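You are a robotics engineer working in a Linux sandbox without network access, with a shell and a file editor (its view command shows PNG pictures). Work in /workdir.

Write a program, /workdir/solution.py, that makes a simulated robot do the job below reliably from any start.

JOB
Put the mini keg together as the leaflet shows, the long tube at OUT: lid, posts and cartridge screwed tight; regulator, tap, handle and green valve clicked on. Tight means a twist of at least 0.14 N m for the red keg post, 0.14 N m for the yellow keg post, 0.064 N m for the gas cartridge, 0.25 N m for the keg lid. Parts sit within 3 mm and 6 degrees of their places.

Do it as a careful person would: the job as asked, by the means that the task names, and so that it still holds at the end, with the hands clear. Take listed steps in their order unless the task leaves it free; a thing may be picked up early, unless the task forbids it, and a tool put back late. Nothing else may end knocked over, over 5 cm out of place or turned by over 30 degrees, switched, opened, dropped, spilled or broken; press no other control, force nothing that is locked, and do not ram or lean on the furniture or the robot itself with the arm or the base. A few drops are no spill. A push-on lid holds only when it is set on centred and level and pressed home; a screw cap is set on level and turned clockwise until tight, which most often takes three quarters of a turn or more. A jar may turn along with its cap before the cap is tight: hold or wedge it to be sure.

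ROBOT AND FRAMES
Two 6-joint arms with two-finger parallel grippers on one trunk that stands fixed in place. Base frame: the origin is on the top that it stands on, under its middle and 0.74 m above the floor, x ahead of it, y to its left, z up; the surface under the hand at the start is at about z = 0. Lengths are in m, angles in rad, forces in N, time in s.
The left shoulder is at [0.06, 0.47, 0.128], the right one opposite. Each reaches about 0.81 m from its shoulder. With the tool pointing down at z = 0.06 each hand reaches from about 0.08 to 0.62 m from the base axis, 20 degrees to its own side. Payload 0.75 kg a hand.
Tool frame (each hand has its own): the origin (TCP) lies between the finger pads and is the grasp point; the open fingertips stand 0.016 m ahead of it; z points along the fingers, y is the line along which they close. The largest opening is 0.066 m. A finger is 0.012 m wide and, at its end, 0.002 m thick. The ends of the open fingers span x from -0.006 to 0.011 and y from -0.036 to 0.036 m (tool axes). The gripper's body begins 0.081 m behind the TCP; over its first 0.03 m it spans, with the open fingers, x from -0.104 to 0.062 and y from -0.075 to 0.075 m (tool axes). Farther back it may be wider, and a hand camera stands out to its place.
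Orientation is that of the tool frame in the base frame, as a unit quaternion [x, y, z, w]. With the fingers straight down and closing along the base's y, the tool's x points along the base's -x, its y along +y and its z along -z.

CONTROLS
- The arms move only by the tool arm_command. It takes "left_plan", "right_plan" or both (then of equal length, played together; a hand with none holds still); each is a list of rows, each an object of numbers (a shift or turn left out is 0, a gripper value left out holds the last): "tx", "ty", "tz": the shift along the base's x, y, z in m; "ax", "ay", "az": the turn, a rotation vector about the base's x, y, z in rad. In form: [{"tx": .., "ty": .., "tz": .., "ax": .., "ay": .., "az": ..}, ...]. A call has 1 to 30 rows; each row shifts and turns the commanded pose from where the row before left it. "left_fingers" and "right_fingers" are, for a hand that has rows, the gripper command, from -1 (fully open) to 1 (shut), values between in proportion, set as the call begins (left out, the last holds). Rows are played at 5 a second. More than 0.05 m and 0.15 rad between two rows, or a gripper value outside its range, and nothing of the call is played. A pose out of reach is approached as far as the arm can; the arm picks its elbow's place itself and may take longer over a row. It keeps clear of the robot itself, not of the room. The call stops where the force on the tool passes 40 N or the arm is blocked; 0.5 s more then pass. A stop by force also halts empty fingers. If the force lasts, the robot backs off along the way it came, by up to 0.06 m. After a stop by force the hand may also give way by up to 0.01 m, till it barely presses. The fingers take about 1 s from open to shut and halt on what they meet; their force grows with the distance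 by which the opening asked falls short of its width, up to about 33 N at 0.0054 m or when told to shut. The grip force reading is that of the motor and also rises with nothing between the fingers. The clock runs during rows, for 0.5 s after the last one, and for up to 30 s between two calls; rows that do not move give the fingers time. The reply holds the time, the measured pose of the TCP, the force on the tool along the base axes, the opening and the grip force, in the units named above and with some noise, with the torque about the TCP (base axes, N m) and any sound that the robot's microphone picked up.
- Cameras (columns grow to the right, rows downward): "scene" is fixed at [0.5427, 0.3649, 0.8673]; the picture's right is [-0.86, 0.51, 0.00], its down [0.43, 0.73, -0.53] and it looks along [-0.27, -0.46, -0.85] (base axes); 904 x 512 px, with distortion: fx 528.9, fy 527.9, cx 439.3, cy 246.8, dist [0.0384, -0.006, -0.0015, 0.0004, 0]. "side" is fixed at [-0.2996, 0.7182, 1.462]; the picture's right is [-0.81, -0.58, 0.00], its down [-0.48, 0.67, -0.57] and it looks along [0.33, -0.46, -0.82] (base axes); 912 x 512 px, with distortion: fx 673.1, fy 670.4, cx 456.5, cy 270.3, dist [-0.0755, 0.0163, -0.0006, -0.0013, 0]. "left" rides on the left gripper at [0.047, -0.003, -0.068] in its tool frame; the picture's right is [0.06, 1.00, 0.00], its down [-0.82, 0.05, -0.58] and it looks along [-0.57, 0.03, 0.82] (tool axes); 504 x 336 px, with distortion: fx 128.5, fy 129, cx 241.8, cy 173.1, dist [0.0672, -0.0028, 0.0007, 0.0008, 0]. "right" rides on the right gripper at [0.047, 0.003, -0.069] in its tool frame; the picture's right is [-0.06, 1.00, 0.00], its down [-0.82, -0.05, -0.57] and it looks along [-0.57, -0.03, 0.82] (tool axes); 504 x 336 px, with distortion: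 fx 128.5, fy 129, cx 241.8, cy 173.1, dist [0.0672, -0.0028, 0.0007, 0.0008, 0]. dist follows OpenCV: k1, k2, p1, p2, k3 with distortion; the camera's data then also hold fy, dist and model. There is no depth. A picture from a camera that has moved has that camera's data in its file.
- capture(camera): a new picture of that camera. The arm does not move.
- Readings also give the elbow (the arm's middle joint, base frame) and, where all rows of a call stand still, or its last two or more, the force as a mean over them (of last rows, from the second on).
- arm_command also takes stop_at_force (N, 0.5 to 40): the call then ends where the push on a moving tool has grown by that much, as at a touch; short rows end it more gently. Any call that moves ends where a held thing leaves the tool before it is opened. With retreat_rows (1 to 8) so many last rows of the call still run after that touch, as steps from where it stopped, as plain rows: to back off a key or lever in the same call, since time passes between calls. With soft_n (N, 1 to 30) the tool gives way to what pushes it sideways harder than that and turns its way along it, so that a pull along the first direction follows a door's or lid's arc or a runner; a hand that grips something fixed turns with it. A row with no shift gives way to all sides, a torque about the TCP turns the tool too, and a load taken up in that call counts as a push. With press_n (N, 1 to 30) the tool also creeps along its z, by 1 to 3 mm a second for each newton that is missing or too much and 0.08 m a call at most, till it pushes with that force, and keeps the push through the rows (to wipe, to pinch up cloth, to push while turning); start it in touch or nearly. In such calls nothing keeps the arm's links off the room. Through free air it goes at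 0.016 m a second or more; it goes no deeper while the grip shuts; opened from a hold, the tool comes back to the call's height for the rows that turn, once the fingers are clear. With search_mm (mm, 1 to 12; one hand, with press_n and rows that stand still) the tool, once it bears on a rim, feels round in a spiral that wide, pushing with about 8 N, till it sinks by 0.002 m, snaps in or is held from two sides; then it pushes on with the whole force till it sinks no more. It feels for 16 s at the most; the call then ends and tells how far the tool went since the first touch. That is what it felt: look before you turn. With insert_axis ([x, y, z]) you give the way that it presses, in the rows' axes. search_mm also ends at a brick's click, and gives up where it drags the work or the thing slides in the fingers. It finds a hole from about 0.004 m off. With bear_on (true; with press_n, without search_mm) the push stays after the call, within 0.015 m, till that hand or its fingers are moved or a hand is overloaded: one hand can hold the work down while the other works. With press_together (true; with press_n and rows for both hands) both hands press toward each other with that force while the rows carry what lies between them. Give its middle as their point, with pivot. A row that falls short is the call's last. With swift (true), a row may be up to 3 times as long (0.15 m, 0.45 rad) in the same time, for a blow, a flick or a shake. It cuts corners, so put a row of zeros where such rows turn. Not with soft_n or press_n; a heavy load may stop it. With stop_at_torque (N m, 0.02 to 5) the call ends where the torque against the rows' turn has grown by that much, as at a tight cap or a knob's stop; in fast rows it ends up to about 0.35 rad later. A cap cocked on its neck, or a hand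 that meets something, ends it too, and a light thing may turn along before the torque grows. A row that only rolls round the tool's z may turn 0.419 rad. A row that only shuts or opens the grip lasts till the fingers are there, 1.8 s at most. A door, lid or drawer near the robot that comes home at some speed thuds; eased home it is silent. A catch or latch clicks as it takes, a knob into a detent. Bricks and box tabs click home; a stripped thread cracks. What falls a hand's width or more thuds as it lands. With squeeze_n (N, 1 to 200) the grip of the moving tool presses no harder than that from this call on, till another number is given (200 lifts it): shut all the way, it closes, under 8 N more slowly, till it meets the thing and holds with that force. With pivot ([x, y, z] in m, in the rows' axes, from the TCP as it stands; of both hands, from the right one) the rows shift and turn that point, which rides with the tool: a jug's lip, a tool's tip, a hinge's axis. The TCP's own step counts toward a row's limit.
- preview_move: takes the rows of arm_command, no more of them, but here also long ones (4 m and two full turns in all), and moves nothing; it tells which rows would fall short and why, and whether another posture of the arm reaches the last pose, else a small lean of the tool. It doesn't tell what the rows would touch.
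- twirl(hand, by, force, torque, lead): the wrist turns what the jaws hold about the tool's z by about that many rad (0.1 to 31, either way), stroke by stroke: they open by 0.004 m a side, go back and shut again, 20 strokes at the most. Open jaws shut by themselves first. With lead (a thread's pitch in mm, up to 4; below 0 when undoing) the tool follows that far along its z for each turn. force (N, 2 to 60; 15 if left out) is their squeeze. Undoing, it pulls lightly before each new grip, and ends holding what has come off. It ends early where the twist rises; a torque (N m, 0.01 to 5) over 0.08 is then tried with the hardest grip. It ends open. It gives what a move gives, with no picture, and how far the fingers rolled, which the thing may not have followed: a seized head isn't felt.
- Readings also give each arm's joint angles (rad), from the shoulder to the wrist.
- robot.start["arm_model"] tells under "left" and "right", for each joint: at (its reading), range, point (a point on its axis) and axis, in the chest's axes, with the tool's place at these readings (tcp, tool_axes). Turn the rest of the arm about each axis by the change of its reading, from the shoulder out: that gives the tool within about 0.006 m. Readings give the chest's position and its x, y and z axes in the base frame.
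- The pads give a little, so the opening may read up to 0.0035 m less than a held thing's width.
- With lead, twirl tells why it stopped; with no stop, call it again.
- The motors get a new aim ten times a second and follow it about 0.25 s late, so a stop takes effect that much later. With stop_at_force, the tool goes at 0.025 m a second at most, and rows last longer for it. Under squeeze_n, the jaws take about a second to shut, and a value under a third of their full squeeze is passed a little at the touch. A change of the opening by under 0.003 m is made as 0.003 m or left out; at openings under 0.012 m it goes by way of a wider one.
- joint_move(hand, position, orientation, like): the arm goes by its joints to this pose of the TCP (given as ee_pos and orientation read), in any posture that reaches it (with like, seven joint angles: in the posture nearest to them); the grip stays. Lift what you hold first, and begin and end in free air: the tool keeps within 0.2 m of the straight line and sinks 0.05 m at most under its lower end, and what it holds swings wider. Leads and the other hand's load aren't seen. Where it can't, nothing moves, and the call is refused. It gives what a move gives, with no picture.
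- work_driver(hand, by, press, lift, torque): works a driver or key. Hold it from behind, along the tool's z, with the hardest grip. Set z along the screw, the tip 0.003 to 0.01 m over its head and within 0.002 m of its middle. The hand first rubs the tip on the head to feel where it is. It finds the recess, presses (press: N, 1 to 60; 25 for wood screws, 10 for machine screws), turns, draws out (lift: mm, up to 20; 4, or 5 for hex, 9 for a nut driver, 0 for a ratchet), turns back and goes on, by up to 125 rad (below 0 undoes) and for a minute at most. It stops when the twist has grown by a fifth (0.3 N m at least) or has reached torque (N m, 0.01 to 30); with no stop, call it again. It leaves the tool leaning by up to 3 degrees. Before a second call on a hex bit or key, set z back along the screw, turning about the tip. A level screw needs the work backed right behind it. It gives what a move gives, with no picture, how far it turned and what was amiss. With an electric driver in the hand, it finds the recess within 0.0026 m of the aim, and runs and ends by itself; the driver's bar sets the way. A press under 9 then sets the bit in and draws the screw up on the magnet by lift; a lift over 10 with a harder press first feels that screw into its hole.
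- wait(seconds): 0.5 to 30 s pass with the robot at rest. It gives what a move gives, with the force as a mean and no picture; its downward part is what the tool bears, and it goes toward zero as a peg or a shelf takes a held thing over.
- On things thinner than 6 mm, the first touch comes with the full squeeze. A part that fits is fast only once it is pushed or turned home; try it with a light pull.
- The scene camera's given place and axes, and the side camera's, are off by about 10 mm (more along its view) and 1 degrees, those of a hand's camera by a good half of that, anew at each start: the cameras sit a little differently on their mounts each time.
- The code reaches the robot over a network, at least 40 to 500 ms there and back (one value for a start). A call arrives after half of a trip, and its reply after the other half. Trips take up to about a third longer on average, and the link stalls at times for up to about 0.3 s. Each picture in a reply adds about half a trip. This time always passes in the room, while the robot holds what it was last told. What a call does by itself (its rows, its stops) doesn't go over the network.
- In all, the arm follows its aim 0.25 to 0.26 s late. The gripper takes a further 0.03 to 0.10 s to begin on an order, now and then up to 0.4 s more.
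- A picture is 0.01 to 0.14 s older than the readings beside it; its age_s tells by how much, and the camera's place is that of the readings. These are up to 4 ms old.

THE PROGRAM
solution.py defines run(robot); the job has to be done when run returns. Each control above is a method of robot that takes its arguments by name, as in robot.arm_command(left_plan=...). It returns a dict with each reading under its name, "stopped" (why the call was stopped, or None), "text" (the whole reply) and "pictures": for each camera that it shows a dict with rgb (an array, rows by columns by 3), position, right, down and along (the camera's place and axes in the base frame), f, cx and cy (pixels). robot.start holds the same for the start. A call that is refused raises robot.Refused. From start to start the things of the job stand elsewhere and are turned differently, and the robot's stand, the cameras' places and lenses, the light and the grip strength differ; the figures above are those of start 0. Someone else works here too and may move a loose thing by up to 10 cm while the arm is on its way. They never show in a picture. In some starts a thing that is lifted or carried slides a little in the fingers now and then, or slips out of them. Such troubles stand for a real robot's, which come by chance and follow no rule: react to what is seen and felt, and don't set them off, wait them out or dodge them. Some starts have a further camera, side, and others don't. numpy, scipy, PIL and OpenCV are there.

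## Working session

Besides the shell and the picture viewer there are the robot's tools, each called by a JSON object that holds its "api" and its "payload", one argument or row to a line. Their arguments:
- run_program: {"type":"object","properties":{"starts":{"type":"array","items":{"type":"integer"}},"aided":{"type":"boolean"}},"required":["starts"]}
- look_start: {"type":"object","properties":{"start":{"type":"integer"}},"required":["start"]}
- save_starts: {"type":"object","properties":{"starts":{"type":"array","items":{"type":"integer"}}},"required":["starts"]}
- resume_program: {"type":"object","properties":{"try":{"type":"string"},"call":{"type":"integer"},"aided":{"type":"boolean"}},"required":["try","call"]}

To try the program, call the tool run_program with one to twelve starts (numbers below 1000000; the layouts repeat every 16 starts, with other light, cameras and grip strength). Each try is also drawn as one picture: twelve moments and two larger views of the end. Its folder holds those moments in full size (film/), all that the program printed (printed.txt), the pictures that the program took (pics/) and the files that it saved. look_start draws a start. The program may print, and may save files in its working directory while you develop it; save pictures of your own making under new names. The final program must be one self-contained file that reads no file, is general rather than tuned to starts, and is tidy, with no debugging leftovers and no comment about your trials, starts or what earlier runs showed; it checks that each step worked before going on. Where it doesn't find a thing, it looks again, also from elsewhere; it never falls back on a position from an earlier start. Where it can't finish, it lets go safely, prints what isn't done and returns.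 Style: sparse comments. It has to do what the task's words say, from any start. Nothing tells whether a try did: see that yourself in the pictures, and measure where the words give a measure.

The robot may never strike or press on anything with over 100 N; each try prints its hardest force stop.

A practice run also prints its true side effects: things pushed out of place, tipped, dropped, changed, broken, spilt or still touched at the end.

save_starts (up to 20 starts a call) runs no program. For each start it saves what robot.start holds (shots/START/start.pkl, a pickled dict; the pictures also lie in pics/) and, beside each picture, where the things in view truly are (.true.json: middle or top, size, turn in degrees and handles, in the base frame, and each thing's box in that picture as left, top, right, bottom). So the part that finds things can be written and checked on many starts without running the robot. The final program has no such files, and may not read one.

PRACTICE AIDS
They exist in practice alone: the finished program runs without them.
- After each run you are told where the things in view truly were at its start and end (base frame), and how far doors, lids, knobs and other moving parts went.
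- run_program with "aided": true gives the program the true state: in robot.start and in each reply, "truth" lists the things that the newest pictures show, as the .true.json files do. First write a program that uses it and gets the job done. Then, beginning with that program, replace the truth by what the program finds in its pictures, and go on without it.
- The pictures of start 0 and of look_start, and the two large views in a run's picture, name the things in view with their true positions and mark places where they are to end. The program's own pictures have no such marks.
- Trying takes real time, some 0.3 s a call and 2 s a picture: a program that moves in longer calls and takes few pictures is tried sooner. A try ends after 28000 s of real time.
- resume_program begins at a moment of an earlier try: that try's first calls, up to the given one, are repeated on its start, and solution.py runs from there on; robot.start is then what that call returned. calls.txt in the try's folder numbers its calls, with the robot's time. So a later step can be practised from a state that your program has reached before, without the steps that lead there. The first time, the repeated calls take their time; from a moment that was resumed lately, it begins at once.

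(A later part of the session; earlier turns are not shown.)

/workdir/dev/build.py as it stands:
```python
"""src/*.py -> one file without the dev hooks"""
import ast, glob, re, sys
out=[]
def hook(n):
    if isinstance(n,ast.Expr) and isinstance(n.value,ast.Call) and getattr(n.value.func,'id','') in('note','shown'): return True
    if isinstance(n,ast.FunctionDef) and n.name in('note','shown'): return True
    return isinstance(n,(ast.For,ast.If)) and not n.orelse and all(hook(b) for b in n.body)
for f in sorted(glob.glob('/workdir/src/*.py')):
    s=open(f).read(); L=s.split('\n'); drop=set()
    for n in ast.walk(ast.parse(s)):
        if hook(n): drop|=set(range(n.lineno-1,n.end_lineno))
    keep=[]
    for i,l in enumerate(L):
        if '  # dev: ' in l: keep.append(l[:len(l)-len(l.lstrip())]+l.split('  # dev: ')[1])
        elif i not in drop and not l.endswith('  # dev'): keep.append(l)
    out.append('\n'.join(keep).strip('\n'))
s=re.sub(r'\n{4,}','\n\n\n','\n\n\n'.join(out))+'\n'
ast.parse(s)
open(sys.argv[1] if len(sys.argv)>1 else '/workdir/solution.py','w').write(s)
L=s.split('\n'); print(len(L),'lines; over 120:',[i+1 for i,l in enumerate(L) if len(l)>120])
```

```bash
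cd /workdir && cat src/85_steps.py
```

```text
# ---------------------------------------------------------------- putting parts on

class Thread:
    """Pitch (mm) and turns of a thread; where the part is held (height and width, mm); the
    squeeze and the push on it (N); and the twist at which it counts as tight (N m)."""

    def __init__(self, pitch, turns, height, width, squeeze, push, twist):
        self.pitch, self.height, self.width = np.array([pitch, height, width]) * MM
        self.turns, self.squeeze, self.push, self.twist = turns, squeeze, push, twist


class Step:
    """A part's seat on the keg (x, z) and the way there, in mm.

    Counted from the seat, the part is free at clear, meets the narrow fit at mouth, has surely
    entered it at inside, is let go at lift and then stands at rest."""

    def __init__(self, kind, x, z, play, heights, thread=None, click=False):
        self.kind, self.seat, self.thread, self.click = kind, shift(x * MM, 0, z * MM), thread, click
        self.clear, self.mouth, self.inside, self.lift, self.rest = np.array(heights) * MM
        self.play, self.slender = play * MM, kind in (*TUBES, POPPET)


POST_THREAD = Thread(1.5, 3, 28, 17.4, 200, 2, 0.14)
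STEPS = [
    Step(GASKET, 0, 112, 2, (14, 14, 18, 13, 0)),
    Step(LID, 0, 118, 1.2, (8, 8, 6.7, 4, 4), Thread(2, 2, 10, 53.6, 28, 6, 0.25)),
    Step(VALVE, 0, 125.5, 1.5, (6.5, 6.5, 9, 3.5, 3.5), click=True),
    Step(SHORT_TUBE, -PORT_X, 90, 0.9, (34, 34, 20, 17, 0)),
    Step(LONG_TUBE, PORT_X, 20, 0.9, (104, 104, 90, 32, 0)),
    Step(POPPET, -PORT_X, 120, 0.6, (7, 7, 4, 0, 0)),
    Step(POPPET, PORT_X, 120, 0.6, (7, 7, 4, 0, 0)),
    Step(RED_POST, -PORT_X, 112.7, 1.2, (32, 11.3, 8.3, 4.5, 4.5), POST_THREAD),
    Step(YELLOW_POST, PORT_X, 112.7, 1.2, (32, 11.3, 8.3, 4.5, 4.5), POST_THREAD),
    Step(REGULATOR, -PORT_X, 128, 0.7, (17.5, 17.5, 12, 1, 1), click=True),
    Step(TAP, PORT_X, 128, 0.7, (17.5, 17.5, 12, 1, 1), click=True),
    Step(CARTRIDGE, -PORT_X, 159, 0.8, (9, 9, 5.5, 3, 3), Thread(1, 3, 31, 17.8, 22, 2, 0.064)),
    Step(HANDLE, PORT_X, 158.5, 1.2, (10.5, 10.5, 6, 1.5, 1.5), click=True)]
SPOTS = grid(span(4, 0.25), span(4, 0.25), [0]) * MM
SEAT_DOUBT = np.array([0.7 * MM, 0.7 * MM, 1 * MM, 0.03, 0.03, 0.05])
ATTEMPTS, PECKS, LIGHT = 7, 12, 6.


def shows_flange(picture, port):
    """Whether a port's dark bore is narrowed by a tube's bright flange. It takes a near, steep view."""
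    way, around = picture.eye - port, port + ring(0.007, 8, 0.002)
    if (norm(way) > 0.19 or angle_between(way, UP) > 51 * DEG or not picture.shows(picture.project(around)).all()
            or hidden(picture.eye, around, picture.hands).any()):
        return False
    centres, grey = port + grid(span(3.9, 0.3), span(3.9, 0.3), [0]) * MM, picture.rgb.mean(2, np.float32)
    dark, lip, flange, rim = (sample(grey, picture.project(centres[:, None] + ring(radius * MM, 16))).mean(1)
                              for radius in (1.2, 2.8, 3.8, 5.6))
    k = (dark + 0.5 * lip - rim).argmin()
    note('flange', (flange[k] - dark[k]) / (rim[k] - dark[k]), dark[k] / rim[k], (centres[k] - port) * 1e3)
    return dark[k] < 0.55 * rim[k] and 0.72 < (flange[k] - dark[k]) / (rim[k] - dark[k]) < 1.02


class Bench(Hands):
    """Puts the parts on the keg."""

    part = witness = None

    def watch(self, arm, step, home):
        """Brings the other hand to where its camera sees the seat from another side; gives that arm."""
        other, seat = self.world.other(arm), home @ arm.grip
        point, above = carry(seat, UP * step.mouth), shift(z=step.mouth + 0.004)
        q, eyes = viewpoints(other, point, (0.13, 0.15, 0.18, 0.22, 0.27), range(-75, 31, 10), 0.02, 36)
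        tools = [arm.pose, shift(z=step.lift) @ home, arm.within_reach(home @ shift(z=-BACK_OFF))]
        centres, radii = arm.balls(arm.solve(np.array(tools)), arm.plan.width + RELEASE)
        marks = np.vstack([carry(seat, ring(step.kind.foot + MM, 8, step.mouth + z)) for z in (0.001, 0.005, 0.009)])
        blockers = blockers_of(self.near(point, [arm.load], 0.1)) + [(hand_hulls(arm.opening), above @ home)]
        own = (above @ home @ arm.mount())[:3, 3]
        worth = np.sin(angle_between(eyes - point, own - point)) / norm(eyes - point) * ramp(unit(eyes - point)[:, 2], 0, 0.3)
        options = []
        for k in np.argsort(-worth)[:150]:
            balls, sizes = other.balls(q[k])
            if np.nanmin(norm(balls[:, None, None] - centres) - sizes[:, None, None] - radii) > 0.03:
                seen = 1 - hidden(eyes[k], marks, blockers).mean()
                options.append((worth[k] * seen - 0.15 * effort(q[k], other.q), k))
        for value, k in sorted(options, reverse=True)[:3]:
            note('watch', value, (eyes[k] - point) * 1e3, angle_between(eyes[k] - point, own - point) / DEG)
            try:
                other.travel(q[k], rest=2)
                return other
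            except Trouble:
                other.relax()

    def both_looks(self, arm):
        return [eye.look() for eye in (self.witness, arm) if eye]

    def aim(self, arm):
        """Looks at the held part and the keg; gives the tool frame that has the part in its seat."""
        seat, plan = arm.load.seat, arm.plan
        keg, pictures = self.register(self.both_looks(arm), seat[:3, 3])
        load = self.sight_load(pictures)  # dev: self.sight_load(pictures)
        for picture in pictures: shown('aim' + picture.arm.side[0], picture, (arm.load.kind, load.pose), (KEG, keg))
        swing = angle_between(arm.grip[:3, 2], plan.grip[:3, 2])
        if abs(arm.opening - plan.held) > 3 * MM or plan.seen < 0.17 or swing > 28 * DEG:
            raise BadGrip(f'the {arm.load.kind.name} has slipped')
        return frame((flat_pose(keg) @ seat)[:3, :3], carry(keg, seat[:3, 3])) @ inverse(arm.grip)

    def hover(self, arm, step):
        self.witness, home = None, self.keg.pose @ arm.load.seat @ inverse(arm.grip)
        arm.travel(arm.solve(arm.within_reach(shift(z=step.clear + 0.02) @ home)), 2)
        self.witness = self.watch(arm, step, home)
        arm.slide(shift(z=step.clear + 0.008) @ self.aim(arm), step=0.004, rest=2, learn=0.8)
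        if step.clear > step.mouth:
            home = self.aim(arm)
            self.centre(arm, carry(home, arm.grip[:3, 3]) + UP * (step.clear + 0.004), 0.7 * MM)
            arm.slide(shift(z=step.mouth - step.clear + 0.003) @ arm.pose, step=0.005, rest=2, learn=0.5)

    def centre(self, arm, spot, within):
        """Brings the held part's foot to a spot, leaving the hand turned as it is."""
        foot = arm.grip[:3, 3]
        arm.dip(foot, spot[2])
        return arm.settle(frame(p=spot - carry(arm.pose, foot)) @ arm.pose, foot, within, 1.5 * MM)

    def lower(self, arm, step, level):
        """Lets the held part down under a light push; level is the height of its seat.

        A slender part would swing in the fingers under that push, so it first feels for the rim."""
        foot = arm.grip[:3, 3]
        if step.slender and arm.touch(foot, level + step.mouth + 0.002, level + step.mouth - 0.003):
            return
        depth = min(max(step.rest, step.mouth - 0.009) - 0.002, step.inside - 0.003)
        arm.dip(foot, level + (step.lift if step.kind is GASKET else depth), LIGHT)
        if step.kind is VALVE:
            arm.feel_in(22)

    def insert(self, arm, step):
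        """Sets the held part into its fit. After each miss the likeliest untried spot is next."""
        odds, patience = (1 + (norm(SPOTS) / MM) ** 2) ** -2, PECKS
        hits = np.exp(-(norm(SPOTS[:, None] - SPOTS) / (step.play + 0.3 * MM)) ** 2)
        while patience > 0:
            home = self.aim(arm)
            if angle_between((arm.pose @ arm.grip)[:3, 2], UP) > (1.5 if step.kind is LONG_TUBE else 3) * DEG:
                note('upright', angle_between((arm.pose @ arm.grip)[:3, 2], UP) / DEG)
                arm.slide(shift(z=step.mouth + 0.007) @ home, step=0.004, rest=2, learn=0.5)
            aside, foot = SPOTS[(hits @ odds).argmax()], arm.grip[:3, 3]
            seat = carry(home, foot)
            self.centre(arm, seat + aside + UP * (step.mouth + (0.005 if step.slender else 0.003)), 0.3 * MM)
            before = carry(arm.pose, foot) - seat  # dev
            self.lower(arm, step, seat[2])
            landed = carry(arm.pose, foot) - seat
            note('try', aside[:2] * 1e3, 'from', before * 1e3, 'to', landed * 1e3, 'mouth', step.mouth * 1e3, arm.read('wrist_force'), landed[2] < step.inside)
            if landed[2] < step.inside and (self.click(arm) if step.click else self.entered(arm, step)):
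                return self.sink(arm, seat[2] + step.lift)
            patience -= 4 if landed[2] < step.inside else 3 if arm.plan.seen < 0.26 else 1
            odds = odds * (1 - 0.8 * np.exp(-(norm(SPOTS - landed * [1, 1, 0]) / (step.play + 0.3 * MM)) ** 2))
            arm.dip(foot, seat[2] + step.mouth + (0.009 if step.slender else 0.007))
        raise BadGrip(f'the {step.kind.name} does not go in')

    def entered(self, arm, step):
        """Whether a second look also shows the held part's foot down in the fit."""
        home = self.aim(arm)
        off = carry(arm.pose, arm.grip[:3, 3]) - carry(home, arm.grip[:3, 3])
        note('IN seen', off * 1e3)
        return off[2] < step.inside + 1.2 * MM and norm(off[:2]) < (0.01 if step.kind in TUBES else 0.007)

    def sink(self, arm, height):
        """Takes a tube that has found its port on down, upright, till its foot is at a height."""
        tube = arm.pose @ arm.grip
        way = tube[2, 3] - height
        if way > 0.006:
            port = carry(tube, UP * (PORT_TOP * MM - tube[2, 3]))
            start = nudged(arm.pose, np.r_[0, 0, 0, rotvec(bend(tube[:3, 2], UP))], port)
            for down in np.linspace(0, way, int(way / 0.02) + 2)[1:]:
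                arm.slide(shift(z=-down) @ start, step=0.005, rest=2, learn=0.5)
                note('sink', down * 1e3, (arm.pose[:3, 3] - start[:3, 3]) * 1e3, arm.read('wrist_force'))
                if arm.pose[2, 3] > start[2, 3] - down + 0.007:
                    raise Trouble('the tube sticks')
        arm.relax()

    def click(self, arm):
        """Presses harder and harder, and once more after the snap."""
        q = arm.q
        for force in (10, 15, 20, 25, 29, 33):
            snapped = self.world.snaps
            arm.press(q, arm.grip[:3, 3], force)
            note('press', force, arm.read('wrist_force'))
            if snapped:
                break
        arm.relax()
        return self.world.snaps

    def pat(self, arm):
        """Pushes the gasket down round the neck with the tips of the open fingers."""
        down = frame(arm.pose[:3, :3], self.keg.middle + UP * 0.005) @ frame(p=-TIP)
        arm.set_fingers(0.045)
        arm.slide(shift(z=0.02) @ down, rest=2)
        arm.settle(shift(z=0.02) @ down, TIP, 1 * MM, 2 * MM, 2)
        arm.slide(down, step=0.004, rest=2)
        note('pat', (arm.pose[:3, 3] - down[:3, 3]) * 1e3, arm.read('wrist_force'))
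        arm.withdraw(BACK_OFF)

    def sits(self, part, step, pictures):
        """Whether the pictures show a part standing in its seat, and not what it would hide there."""
        kind = part.kind
        keg, pictures = self.register(pictures, part.seat[:3, 3])
        T = keg @ part.seat @ shift(z=step.rest)
        if kind in TUBES:
            return any(shows_flange(picture, carry(T, UP * (kind.height - MM))) for picture in pictures)

        def covered(picture, keg):
            P, t = self.keg_edges(picture, keg)
            behind = hidden(picture.eye, P, [(kind.bodies, T)])
            return P[behind], t[behind]

        blockers = blockers_of(self.near(T[:3, 3], [part], 0.05))
        fit = Fit(pictures, edges_of(kind, blockers), T, kind.middle, SEAT_DOUBT, (2, 1.5), slack=VIEW_SLACK)
        bare = Fit(pictures, covered, keg, part.seat[:3, 3], SEAT_DOUBT / 3, (1.5,))
        score = merit(kind, fit, pictures, blockers, seated=True) - 0.55 * bare.score
        note('sits', kind.name, score, bare.score, len(pictures), difference(T, fit.pose, fit.about) * 1e3)
        for picture in pictures[-2:]: shown('sits' + picture.arm.side[0], picture, (kind, fit.pose))
        return score > (0.13 if kind is POPPET else 0.26)

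    def mark_seated(self, part, step):
        if step.thread:
            part.seat = part.seat @ shift(z=step.rest)
        part.turns, part.torques, part.firm, part.tight = 0., [0.04], 0, not step.thread
        part.pose = self.keg.pose @ part.seat
        self.seated.append(part)

    def screw(self, part, step):
        """Turns a part clockwise, stroke by stroke, till the torque shows that it is tight."""
        thread, facing = step.thread, part.pose[:3, :3]
        plan = cheapest(best_stroke(arm, part, thread.height, thread.width) for arm in self.world.arms)
        if not np.isfinite(plan.cost):
            raise Trouble(f'no way to turn the {part.kind.name}')
        arm = plan.arm
        note('stroke', arm.side, plan.cost, plan.arc / DEG, plan.lean / DEG)
        park(self.world.other(arm))
        self.close_in(part, plan)
        while True:
            start, axis = part.pose @ plan.tool, part.pose[:3, 3]
            way_left = part.seat[2, 3] - step.seat[2, 3]

            def sunk(angle):
                return min(thread.pitch * angle / (2 * np.pi), way_left)

            def turned(angles):
                q = arm.solve(np.array([nudged(start, np.r_[0, 0, -sunk(a), 0, 0, -a], axis) for a in angles]))
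                if not arm.reaches(q, -0.1).all():
                    raise Trouble('out of reach')
                return q

            self.grip(part, plan, thread.squeeze)
            arm.load = None
            angle = self.stroke(arm, part, plan.arc, thread, turned)
            part.seat = step.seat if part.tight else shift(z=-sunk(angle)) @ part.seat
            arm.relax()
            arm.set_fingers(plan.opening)
            if part.tight:
                break
            if part.turns > thread.turns + 1.5:
                raise Trouble(f'the {part.kind.name} does not get tight')
            arm.follow(turned(np.linspace(angle, 0, int(angle / 0.14) + 2)), rest=2)
            picture = arm.look()
            self.sight_keg([picture], part.seat[:3, 3])
            part.pose = frame(facing, part.pose[:3, 3])
            self.recheck(part, [picture])
            arm.settle(part.pose @ plan.tool, UP * DEPTHS[1], 0.6 * MM, 1.5 * MM, 3)
        arm.withdraw(BACK_OFF)
        self.find_keg(arm)

    def stroke(self, arm, part, arc, thread, turned):
        """Turns the held part through an arc, or till the twist stays well above that of tight."""
        angle, opening = 0., arm.opening
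        log = []  # dev
        while angle < arc - 0.05 and not part.tight:
            near_end = part.turns > thread.turns - 0.25
            way = np.linspace(angle, min(angle + (0.14 if part.firm else 0.25 if near_end else 0.5), arc), 7)
            path = turned(way)
            stopped = arm.follow(path[1:], rest=0, force=thread.push, stop_at_torque=1.6 * thread.twist)
            angle = way[-1]
            if stopped:
                angle = np.interp(arm.q[5], path[:, 5], way)
                arm.follow(turned(angle + np.arange(1, 5) * 0.03), rest=0, force=thread.push)
                angle += 0.12
            part.turns += (angle - way[0]) / (2 * np.pi)
            part.torques.append(arm.read('torque')[2])
            twist = (part.torques[-1] - np.median(part.torques)) / thread.twist
            slipped = arm.opening < opening - 2.5 * MM
            firm = twist > (1.35 if near_end else 2.4) or (stopped or slipped) and part.turns > thread.turns
            part.firm = part.firm + 1 if firm else 0
            part.tight = part.firm > 1 or near_end and twist > 2.4
            log.append(f'{"S" * int(stopped)}{"X" * int(slipped)}{part.torques[-1] * 100:.0f}/{arm.read("wrist_force")[2]:.0f}')  # dev
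            if slipped:
                break
        note('stroke', ' '.join(log), arm.opening * 1e3, 'turns', part.turns, part.tight)
        return angle

    def take(self, part, step):
        """Picks a part up in a way that serves at its seat; gives the arm."""
        arms, kind = self.world.arms, part.kind
        seat = self.keg.pose @ step.seat @ shift(z=step.lift)
        places = {arm: place_costs(arm, kind, seat, step.clear - step.lift + 0.016, step.play, [part]) for arm in arms}
        plan = self.choose(part, places, (HEADINGS != 0) * (0. if kind.round else 15.))
        part.seat = step.seat @ spin(plan.yaw)
        self.pick(part, plan)
        return plan.arm

    def attempt(self, step):
        if not self.part:
            parts = self.loose(step.kind) or [self.search(step.kind)]
            if parts == [None]:
                raise Trouble(f'the {step.kind.name} was not found')
            self.part = max(parts, key=lambda part: part.middle[1])
            self.part.seat = step.seat
        part = self.part
        if part not in self.seated:
            arm = next((arm for arm in self.world.arms if arm.load), None) or self.take(part, step)
            self.hover(arm, step)
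            self.insert(arm, step)
            self.let_go(arm)
            if step.kind is GASKET:
                self.pat(arm)
            if not step.click and not self.sits(part, step, self.both_looks(arm)):
                raise Trouble(f'the {part.kind.name} is not in its seat')
            self.mark_seated(part, step)
        if not part.tight:
            self.screw(part, step)

    def recover(self, step, keep):
        """Frees the hands and looks where the keg and the part now are. keep: go on with a held part."""
        part, arms = self.part, self.world.arms
        seat = self.keg.pose @ step.seat
        for arm in arms:
            if arm.load and step.click and self.world.snaps:
                self.let_go(arm)
            foot = carry(arm.pose, arm.grip[:3, 3]) - seat[:3, 3] if arm.load else np.ones(3)
            self.free_hand(arm, max(0.02, step.clear + 0.01 - foot[2]) if norm(foot[:2]) < 0.02 else 0.02)
        arm = max(arms, key=lambda arm: effort(arm.q, home_angles(arm)) + 9 * bool(arm.load))
        if arm.load and not (keep and abs(arm.opening - arm.plan.held) < 3 * MM):
            self.set_aside(arm)
        self.find_keg(arm)
        if part in self.seated and not part.tight and part.turns < 0.5:
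            self.seated.remove(part)
            part.seat = step.seat
        if not part or arm.load or part in self.seated:
            return
        if step.click and self.world.snaps:
            return self.mark_seated(part, step)
        seat = self.keg.pose @ part.seat
        if norm((part.middle - seat[:3, 3])[:2]) < 0.04 and self.sits(
                part, step, close_views(self.world, carry(seat, UP * part.kind.height))):
            part.pose = self.keg.pose @ part.seat @ shift(z=step.rest)
            if not step.click:
                self.mark_seated(part, step)
        else:
            self.find_again(part)
            self.part = None

    def complete(self, step):
        self.part, self.world.snaps, self.world.tried = None, 0, []
        keep = False
        for failures in range(ATTEMPTS):
            try:
                if failures:
                    self.recover(step, keep)
                return self.attempt(step)
            except MISHAPS as trouble:
                note('TROUBLE', trouble)
                keep = not keep and not isinstance(trouble, BadGrip)
                if failures == ATTEMPTS - 1:
                    raise
```

```bash
cd /workdir && cat src/40_arm.py
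```

```text
# ---------------------------------------------------------------- moving

SAG = np.array([0., -2.2, -2., 0., 0., 0.]) * 1e-3
FRICTION = np.array([2., 1.3, 1.4, 2., 2., 2.]) * 1e-3
STIFFNESS = np.array([100., 250., 240., 75., 130., 40.])
FINE_SHARE = np.array([2., 1.5, 2.5, 12., 12., 12.]) * 1e-3
FINE_GAIN = np.array([1., 2., 1.2, 0.9, 0.9, 0.9])
ROW_SHIFT, ROW_TURN = 0.048, 0.145
JOINT_COST = np.array([2.5, 2.5, 2., 1., 1.2, 0.8])


def usable(q, spare=0.):
    with np.errstate(invalid='ignore'):
        inside = ((q > JOINT_LOW + spare) & (q < JOINT_HIGH - spare)).all(-1)
        return inside & (q[..., 4] < 1.94 + 0.11 * np.cos(q[..., 5]) - spare)


def effort(a, b):
    return norm((a - b) * JOINT_COST)


class Arm:
    def __init__(self, world, side):
        self.world, self.side = world, side
        start = world.reading
        model = start['arm_model'][side]
        axes = np.array(model['axis'])
        self.signs = np.array([1, 1, 1, -1, 1, -1]) if axes[0, 2] < 0 else np.ones(6)
        self.signs[0] = np.sign(axes[0, 2])
        self.shoulder = np.round(np.add(model['point'][1], start['chest position']), 3)
        self.facing = -np.sign(self.shoulder[1]) * 0.7
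        self.aim = self.nominal(self.angles(model['at']))
        self.told_mount = inverse(self.aim) @ Picture(start['pictures'][side]).pose
        self.seen_mount = self.told_mount
        self.errors = np.zeros(17)
        self.trim = np.zeros((2, 6))
        self.aim_known = False
        self.load = self.grip = self.plan = None

    def read(self, name):
        return np.array(self.world.reading[f'{self.side}_{name}'])

    def angles(self, reading):
        return np.delete(reading, 2) * self.signs

    @property
    def q(self):
        """The joint angles, sharpened by the finer reading of the tool's position."""
        q = self.angles(self.read('joint angles'))
        J = jacobian(q)[:3]
        miss = self.read('ee_pos') - self.nominal(q)[:3, 3]
        return q + J.T @ np.linalg.solve(J @ J.T + 0.02 * np.eye(3), miss)

    @property
    def aim_angles(self):
        return unchain(frame(p=-self.shoulder) @ self.aim)

    @property
    def opening(self):
        return float(self.read('opening'))

    @property
    def pose(self):
        return self.tool(self.q)

    def nominal(self, q):
        return frame(p=self.shoulder) @ chain(q)[0]

    # errors: joint offsets (6), give under the arm's weight (2), base shift (3), camera mount (6)

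    def bent(self, q, errors):
        give = np.zeros(np.shape(q))
        give[..., 1:3] = weight_moments(q) * errors[6:8]
        return errors[:6] + give

    def tool(self, q, errors=None):
        errors = self.errors if errors is None else errors
        return frame(p=self.shoulder + errors[8:11]) @ chain(q + self.bent(q, errors))[0]

    def mount(self, errors=None):
        return nudged(self.seen_mount, (self.errors if errors is None else errors)[11:], TIP)

    def solve(self, T):
        true = unchain(frame(p=-self.shoulder - self.errors[8:11]) @ T)
        return true - self.bent(true - self.errors[:6], self.errors)

    def reaches(self, q, spare=0.):
        return usable(q - self.facing * np.eye(6)[0], spare)

    def look(self):
        data = self.world.call('capture', camera=self.side)['pictures'][self.side]
        picture = Picture(data)
        picture.arm, picture.q, picture.opening = self, self.q, self.opening
        self.place_camera(picture)
        mask_fingers(picture, picture.tool, picture.opening)
        other = self.world.other(self)
        picture.hands = [(hand_hulls(other.opening), other.pose)]
        picture.loads = [(arm.load.kind.bodies, arm.pose @ arm.grip) for arm in self.world.arms if arm.load]
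        return picture

    def place_camera(self, picture):
        picture.tool = self.tool(picture.q)
        picture.pose = picture.tool @ self.mount()

    def lead(self, q, sense):
        """How far the motors' aim has to run ahead of joints that move this way."""
        loads = np.r_[1, weight_moments(q), 1, 1, 1]
        trim = (self.trim[0] * (1 - sense) + self.trim[1] * (1 + sense)) / 2
        return (SAG + FRICTION * sense) * loads + np.eye(6)[1] * 2e-3 * sense + trim

    def send(self, aims, opening=None, **options):
        """Plays tool frames as rows. Returns whether they ended at a stop that was asked for."""
        rows = []
        for T in aims:
            step = difference(self.aim, T, self.aim[:3, 3])
            count = int(max(norm(step[:3]) / ROW_SHIFT, norm(step[3:]) / ROW_TURN)) + 1
            rows += [dict(zip(('tx', 'ty', 'tz', 'ax', 'ay', 'az'), (step / count).tolist()))] * count
            self.aim = T
        if opening is not None:
            options[f'{self.side}_fingers'] = float(np.clip(1 - 2 * opening / WIDE, -1, 1))
        for first in range(0, len(rows), 30):
            stopped = self.world.call('arm_command', **{f'{self.side}_plan': rows[first:first + 30]},
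                                      **options)['stopped']
            if stopped:
                self.aim, self.aim_known = self.nominal(self.q), False
                if not any(words in stopped for words in ('torque grew', 'it sank', 'as was asked')):
                    raise Trouble(stopped)
                return True
        return False

    def follow(self, path, rest=1, learn=0., force=0., play=2e-3, **options):
        """Goes through joint angles, a row each, bearing down with a force.

        learn is the share of the final miss that later moves allow for."""
        behind, aims = self.q, []
        for q in path:
            behind = np.clip(behind, q - play, q + play)
            give = -force * jacobian(q, TIP)[2] / STIFFNESS if force else 0
            sense = np.clip((q - behind + give) / play, -1, 1)
            aims.append(q + give + self.lead(q, sense))
        stopped = self.send(self.nominal(np.array(aims + aims[-1:] * rest)), **options)
        short = np.clip(path[-1] - self.q, -0.012, 0.012)
        self.trim += learn * short * np.array([(sense < -0.9) + 0.5 * (sense > 0.9),
                                               (sense > 0.9) + 0.5 * (sense < -0.9)])
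        return stopped

    def line(self, start, goal, step=0.01, step_turn=0.08):
        """Tool frames along the straight way, without its start."""
        way = difference(start, goal, start[:3, 3])
        count = int(max(norm(way[:3]) / step, norm(way[3:]) / step_turn)) + 1
        return np.array([nudged(start, way * (k + 1) / count, start[:3, 3]) for k in range(count)])

    def slide(self, goal, step=0.008, **options):
        path = self.solve(self.line(self.pose, goal, step))
        if not self.reaches(path, -0.1).all():
            raise Trouble('out of reach')
        return self.follow(np.vstack([path[:-1], (path[-2:].mean(0) + path[-1]) / 2, path[-1]]), **options)

    def within_reach(self, T):
        """The frame T, if need be with the hand tipped toward the shoulder about the fingertips."""
        tip = carry(T, TIP)
        axis = unit(np.cross(tip - self.shoulder, UP))
        tipped = [nudged(T, np.r_[0, 0, 0, axis * angle * DEG], tip) for angle in (0, 2, -2, 5, -5, 10, -10, 20)]
        return next((T for T in tipped if self.reaches(self.solve(T), -0.05)), T)

    def withdraw(self, distance):
        self.slide(self.within_reach(self.pose @ shift(z=-distance)), rest=2)

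    def fix_aim(self):
        """Makes the pose that the robot holds known again. The hand has to be in free air."""
        q = self.q
        T = self.nominal(q + self.lead(q, 0))
        v = rotvec(T[:3, :3])
        quaternion = np.r_[unit(v) * np.sin(norm(v) / 2), np.cos(norm(v) / 2)]
        try:
            self.world.call('joint_move', hand=self.side, position=T[:3, 3].tolist(),
                            orientation=quaternion.tolist(), like=self.read('joint angles').tolist())
        except Trouble:
            return
        self.aim, self.aim_known = T, True

    def travel(self, goal, rest=1, opening=None):
        """Goes to joint angles on a way that clears everything known, slowly where it is close."""
        if not self.aim_known and self.room(self.q) > 0.025:
            self.fix_aim()
        stops, path = self.route(self.q, goal, max(opening or 0, self.opening)), []
        for a, b in zip(stops, stops[1:]):
            q = np.linspace(a, b, int(effort(a, b) / 0.1) + 3)
            T = self.tool(q)
            steps = np.array([difference(A, B, A[:3, 3]) for A, B in zip(T, T[1:])])
            pace = np.clip(self.room(q[1:]) + 0.002, 0.01, 0.03 if self.load else 0.044)
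            rows = np.r_[0, np.cumsum(np.maximum((norm(steps[:, :3]) + 0.06 * norm(steps[:, 3:])) / pace,
                                                 norm(steps[:, 3:]) / 0.135))]
            times = np.r_[np.linspace(0, rows[-1], int(rows[-1]) + 2)[1:-1], max(rows[-1] - 0.2, 0), rows[-1]]
            path += list(a + (b - a) * np.interp(times, rows, np.linspace(0, 1, len(q)))[:, None])
        self.trim *= 0.5
        self.follow(path, rest, opening=opening)
        if rest and np.abs(self.q - goal).max() > 0.018:
            self.aim_known = False

    def route(self, start, goal, opening):
        """The shortest clear way over raised and random stops, checked lazily."""
        ends, dice = np.array([start, goal]), self.world.dice
        at_ends = self.room(ends, opening) - 2.5 * MM
        T = self.tool(ends)
        backed = [shift(z=up) @ T @ shift(z=-back) for up in (0, 0.03, 0.08, 0.15) for back in (0, 0.05)]
        nodes = self.solve(np.vstack(backed[1:]))
        for margin, count in ((0.025, 0), (0.025, 40), (0.02, 150), (0.012, 150), (0.005, 300)):

            def spare(q):
                need = np.minimum((at_ends + 1.6 * margin * effort(q[:, None], ends)).min(1), margin)
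                return self.room(q, opening) - need

            def clear(a, b):
                return spare(np.linspace(a, b, int(effort(a, b) / 0.05) + 3)).min() >= 0

            if not count and clear(start, goal):
                return ends
            mixed = start + (goal - start) * np.clip(dice.uniform(-0.5, 1.5, (count, 1)), 0, 1)
            noise = (dice.normal(size=(count, 6)) - np.eye(6)[1]) * dice.uniform(0.03, 0.45, (count, 1))
            tried = np.vstack([nodes, mixed + noise])
            tried = tried[self.reaches(tried)]
            stops = shortest_way(np.vstack([ends, tried[spare(tried) > 0]]), clear) if len(tried) else None
            if stops is not None:
                return stops
        raise Trouble('no clear way')

    def balls(self, q, opening=None):
        """Centres and radii of balls that cover the hand, the load and the links."""
        hand = hand_balls(self.opening if opening is None else opening)
        _, elbow, wrist = chain(q + self.bent(q, self.errors))
        links = [wrist + (elbow - wrist) * k / 6 for k in range(1, 7)] + [elbow * 0.8, elbow * 0.6]
        centres = [carry(self.tool(q), hand[:, :3]), np.stack(links, -2) + self.shoulder]
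        return np.concatenate(centres, -2), np.r_[hand[:, 3], np.full(len(links), 0.04)]

    def room(self, q, opening=None, ignore=()):
        """The least distance from the arm, and from what it holds, to anything else."""
        centres, radii = self.balls(q, opening)
        if self.load:
            skin = carry(self.tool(q) @ self.grip, self.load.kind.skin)
            centres, radii = np.concatenate([centres, skin], -2), np.r_[radii, np.zeros(skin.shape[-2])]
        return self.world.room(centres, radii, self, (self.load, *ignore))

    def settle(self, goal, point, within=0.5 * MM, height=1 * MM, tries=5):
        """Brings a point of the tool to where goal puts it, mostly with the light wrist joints."""
        weight = 2.5 / np.array([within, within, height, 0.02, 0.02, 0.04])
        for left in range(tries, -1, -1):
            miss = difference(self.pose, goal, carry(self.pose, point))
            if not left or norm(miss[:2]) < within and (np.abs(miss * weight) < 2.5).all():
                return miss
            J = jacobian(self.q, point) * weight[:, None]
            step = np.linalg.solve(J.T @ J + np.diag(1 / FINE_SHARE ** 2), J.T @ (weight * miss))
            self.send([self.nominal(self.aim_angles + step * FINE_GAIN)] * 2)

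    def dip(self, point, height, force=None):
        """Takes a point of the tool to a height by the shoulder alone, which keeps it over its spot.

        With a force it pushes no harder than that; else the way has to be free."""
        for _ in range(8):
            q, aim = self.q, self.aim_angles
            lever = -jacobian(q, point)[2, 1]
            way = (carry(self.pose, point)[2] - height) / lever
            sense = np.sign(way)
            edge = q[1] + self.lead(q, sense)[1]
            most = max(force * lever / STIFFNESS[1], 0.01) if force else np.inf
            if abs(way) * lever < 0.8 * MM or force and (way < 0 or aim[1] - edge > 0.85 * most):
                break
            share = min(way + sense * max(sense * (aim[1] - edge), 0), most)
            self.send(self.nominal(aim + np.eye(6)[1] * (edge + share * np.c_[[0.5, 1, 1]] - aim[1])))
            if not force and sense * (self.q[1] - q[1]) > 0.002:
                self.trim[int(sense > 0), 1] += 0.8 * (self.aim_angles - self.q - self.lead(q, sense))[1]
        return carry(self.pose, point)[2]

    def touch(self, point, free, height):
        """Takes a point of the tool down to a height in small steps; whether it met something below free.

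        A touch shows in how far the shoulder lags behind its aim, taken as a force at the point."""
        q, aim = self.q, self.aim_angles
        lever, edge = -jacobian(q, point)[2, 1], self.lead(q, 1)[1]
        aim[1], lags = q[1] + edge + MM / lever, [0.8]
        log = []  # dev
        while True:
            aim[1] += 1.1 * MM / lever
            self.send([self.nominal(aim)])
            lag, reached = (aim[1] - self.q[1] - edge) * STIFFNESS[1] / lever, carry(self.pose, point)[2]
            log.append(f'{(reached - height) * 1e3:.1f}/{lag:.1f}')  # dev
            if reached > free:
                lags.append(lag)
            if reached < height or lag > (9 if reached > free else np.mean(lags) + 3):
                note('touch', ' '.join(log), reached >= height)
                return reached >= height

    def set_fingers(self, opening, squeeze=200.):
        self.send([self.aim], opening, squeeze_n=squeeze)

    def press(self, q, point, force):
        """Has a point of the tool, which is held up at q, press down with a force."""
        give = -force * jacobian(q, point)[2] / STIFFNESS
        self.send([self.nominal(q + give + self.lead(q, np.clip(give / 0.002, -1, 1)))] * 3)

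    def feel_in(self, force):
        """Feels round for a hole and presses into it. Where none is found, a stop ends the push."""
        if not self.send([self.aim] * 3, press_n=force, search_mm=3, insert_axis=[0, 0, -1]):
            self.send([shift(z=-0.01) @ self.aim], stop_at_force=2)

    def relax(self):
        self.follow([self.q])


def shortest_way(nodes, clear):
    """From nodes[0] to nodes[1] over links that pass clear()."""
    cost = effort(nodes[:, None], nodes) + 0.5
    checked = set()
    for _ in range(150):
        total, came = cost[0].copy(), np.zeros(len(nodes), int)
        for _ in range(4):
            via = total[:, None] + cost
            better = via.min(0) < total
            came, total = np.where(better, via.argmin(0), came), np.minimum(total, via.min(0))
        if not np.isfinite(total[1]):
            return None
        way = [1]
        while way[0]:
            way.insert(0, came[way[0]])
        for a, b in zip(way, way[1:]):
            if (a, b) not in checked and not clear(nodes[a], nodes[b]):
                cost[a, b] = cost[b, a] = np.inf
                break
            checked.add((a, b))
        else:
            return nodes[way]
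    return None


class World:
    """The robot and everything that it knows of."""

    def __init__(self, robot):
        self.robot, self.reading = robot, robot.start
        self.dice, self.snaps, self.tried = np.random.default_rng(0), 0, []
        self.arms = [Arm(self, side) for side in ('right', 'left')]
        fixtures = [drum(50, 0, 60), drum(32, 0, 1000), box((690, -900, 0), (900, 900, 900)),
                    box((-300, -900, 0), (900, -640, 900))]
        for arm in self.arms:
            foot = frame(p=arm.shoulder * [1, 1, 0])
            fixtures += [drum(112, 0, 22, foot), drum(65, 0, 150, foot)]
        self.things = [obstacle('stand and walls', *fixtures)]

    def call(self, control, **arguments):
        try:
            reply = getattr(self.robot, control)(**arguments)
        except self.robot.Refused as refusal:
            raise Trouble(f'{control} was refused: {refusal}') from None
        if 'clock' in reply:
            self.reading = reply
        self.snaps += 'snap' in str(reply.get('heard'))
        if reply.get('heard'): note('HEARD', reply['heard'])
        return reply

    def other(self, arm):
        return self.arms[arm is self.arms[0]]

    def room(self, centres, radii, arm, ignore=()):
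        least = np.minimum(centres[..., 2] - radii, 0.1)
        flat = centres.reshape(-1, 3)
        low, high = flat.min(0), flat.max(0)
        for thing in self.things:
            for solid in thing.kind.solids if thing not in ignore else ():
                middle = carry(thing.pose, solid.place[:3, 3])
                if norm(middle - np.clip(middle, low, high)) < norm(solid.half) + 0.08:
                    least = np.minimum(least, solid.distance(centres, thing.pose) - radii)
        others, sizes = self.other(arm).balls(self.other(arm).q)
        for centre, size in zip(others[::4], sizes[::4]):
            if self.other(arm) not in ignore and norm(centre - np.clip(centre, low, high)) < 0.2:
                least = np.minimum(least, norm(centres - centre) - radii - size - 0.04)
        return least.min(-1)
```

```bash
cd /workdir && python dev/build.py tmp/built.py && cat dev/wrap.py && cat dev/entry.py && cat tmp/d1.py && ls runs/054_start73 runs/054_start73/cases
```

```text
2452 lines; over 120: [454, 483, 2018, 2149]
"""dev entry: the real run() with logging, truth lines and a state saved after each step"""
import sys; sys.path.insert(0,'/workdir/dev')
import lib
from lib import *
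Thing.__str__=lambda p:(lambda t:'err '+str(np.round((p.middle-t['centre'])*1e3).astype(int).tolist())+f' tilt {t["tilt"]:.0f}' if t else '')(truth_of(p.kind,p.middle))
_complete=Bench.complete; _init=Bench.__init__; _recover=Bench.recover; _sits=Bench.sits
def save(B,k): dump(dict(w=B.world,B=B,n=ROBOT[0].n,k=k),f'state{k}.pkl'); note('SAVED',k,'t',float(B.world.reading['clock']))
def complete(B,step):
    _complete(B,step)
    if step.thread: say_truth(step.kind,carry(B.keg.pose,step.seat[:3,3]))
    save(B,STEPS.index(step)+1)
def init(B,w): _init(B,w); save(B,0)
_load=Bench.sight_load; _mark=Bench.mark_seated; EXTRA=[0]
def case(name,**k):
    os.makedirs('cases',exist_ok=True); dump(dict(truth=getattr(ROBOT[0],'truth',[]),**k),f'cases/{ROBOT[0].n:04}_{name}.pkl')
def sits(B,part,step,pictures):
    case('sits',B=B,part=part,k=STEPS.index(step),pictures=pictures)
    r=_sits(B,part,step,pictures); say_truth(step.kind,carry(B.keg.pose,step.seat[:3,3])); return r
def load(B,pictures):
    case('load',B=B,pictures=pictures); return _load(B,pictures)
def mark(B,part,step):
    if EXTRA[0] and step.kind in (SHORT_TUBE,LONG_TUBE,POPPET):
        note('EXTRA'); B.sits(part,step,close_views(B.world,carry(B.keg.pose@part.seat,UP*part.kind.height)))
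    _mark(B,part,step)
Bench.sight_load=load; Bench.mark_seated=mark
Bench.complete=complete; Bench.__init__=init; Bench.sits=sits
@guarded
def whole(robot):
    os.system('cp -r /workdir/src src'); lib.run(robot)
def rest_of(path,last=13):
    @guarded
    def run(robot):
        S=resumed(robot,glob.glob('/workdir/runs/'+path)[0]); B=S['B']; B.__class__=Bench
        try:
            for step in STEPS[S.get('k',12):last]: B.complete(step)
        except Trouble as e: print('Stopped',e)
        clear_away(B.world,B)
    return run
import sys; sys.path.insert(0,'/workdir/dev')
from wrap import whole as run
import sys; sys.path.insert(0,'/workdir/dev')
from lib import *
import lib; lib.note=lambda *a:None
from multiprocessing import Pool
def one(f):
    S=undump(f); B=S['B']; kind=S['kind']; P=S['pictures']; t=min([t for t in S['truth'] if NAMES.get(t['name']) is kind],key=lambda t:norm(S['place']-t['centre']))
    c=np.array(t['centre']); m=B.keg.middle[:2]; t0=time.time()
    G=[]
    for level,reach in((DECK*MM,.085),(LID_TOP*MM,.03)): G+=find_parts([kind]*3,Ground(P,m-reach,m+reach,level),B.world.things,0.1)
    G.sort(key=lambda g:-g.score); out=f'{f[14:16]}:{f[-13:-9]} {kind.name[:6]} t{t["tilt"]} y{t["yaw"]:.0f} '
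    for g in G[:3]:
        e=(g.middle-c)*1e3; a=g.pose[:3,2]
        out+=f'| {"OK " if norm(e)<5 else "-- "}{g.score:.2f} '+(f'{e.round().astype(int).tolist()} t{np.arccos(a[2])/DEG:.0f} y{np.arctan2(a[1],a[0])/DEG:.0f} refit {refit(g,P,blockers_of(B.near(g.middle))):.2f}' if norm(e)<12 else '')
    ims=[]
    if G:
        g=G[0]
        for p in P[:3]: ims.append(draw(p,[p.project(edge_points(p,kind.bodies,g.pose,spacing=4)[0])],140,'auto',f[14:16]+':'+f[-12:-9]))
    return out+f' {time.time()-t0:.0f}s',ims
if __name__=='__main__':
    with Pool(2) as p: R=p.map(one,sorted(glob.glob('runs/052*/cases/*_deck.pkl')))
    for r,_ in R: print(r)
    montage(sum([(i+i*3)[:3] for _,i in R],[]),9)
runs/054_start73:
calls.txt
cases
film
film.png
log.txt
my
pics
printed.txt
solution.py
state3.pkl
tape.pkl

runs/054_start73/cases:
0368_load.pkl
0378_table.pkl
0392_load.pkl
0404_table.pkl
0416_load.pkl
0426_table.pkl
0466_survey.pkl
```

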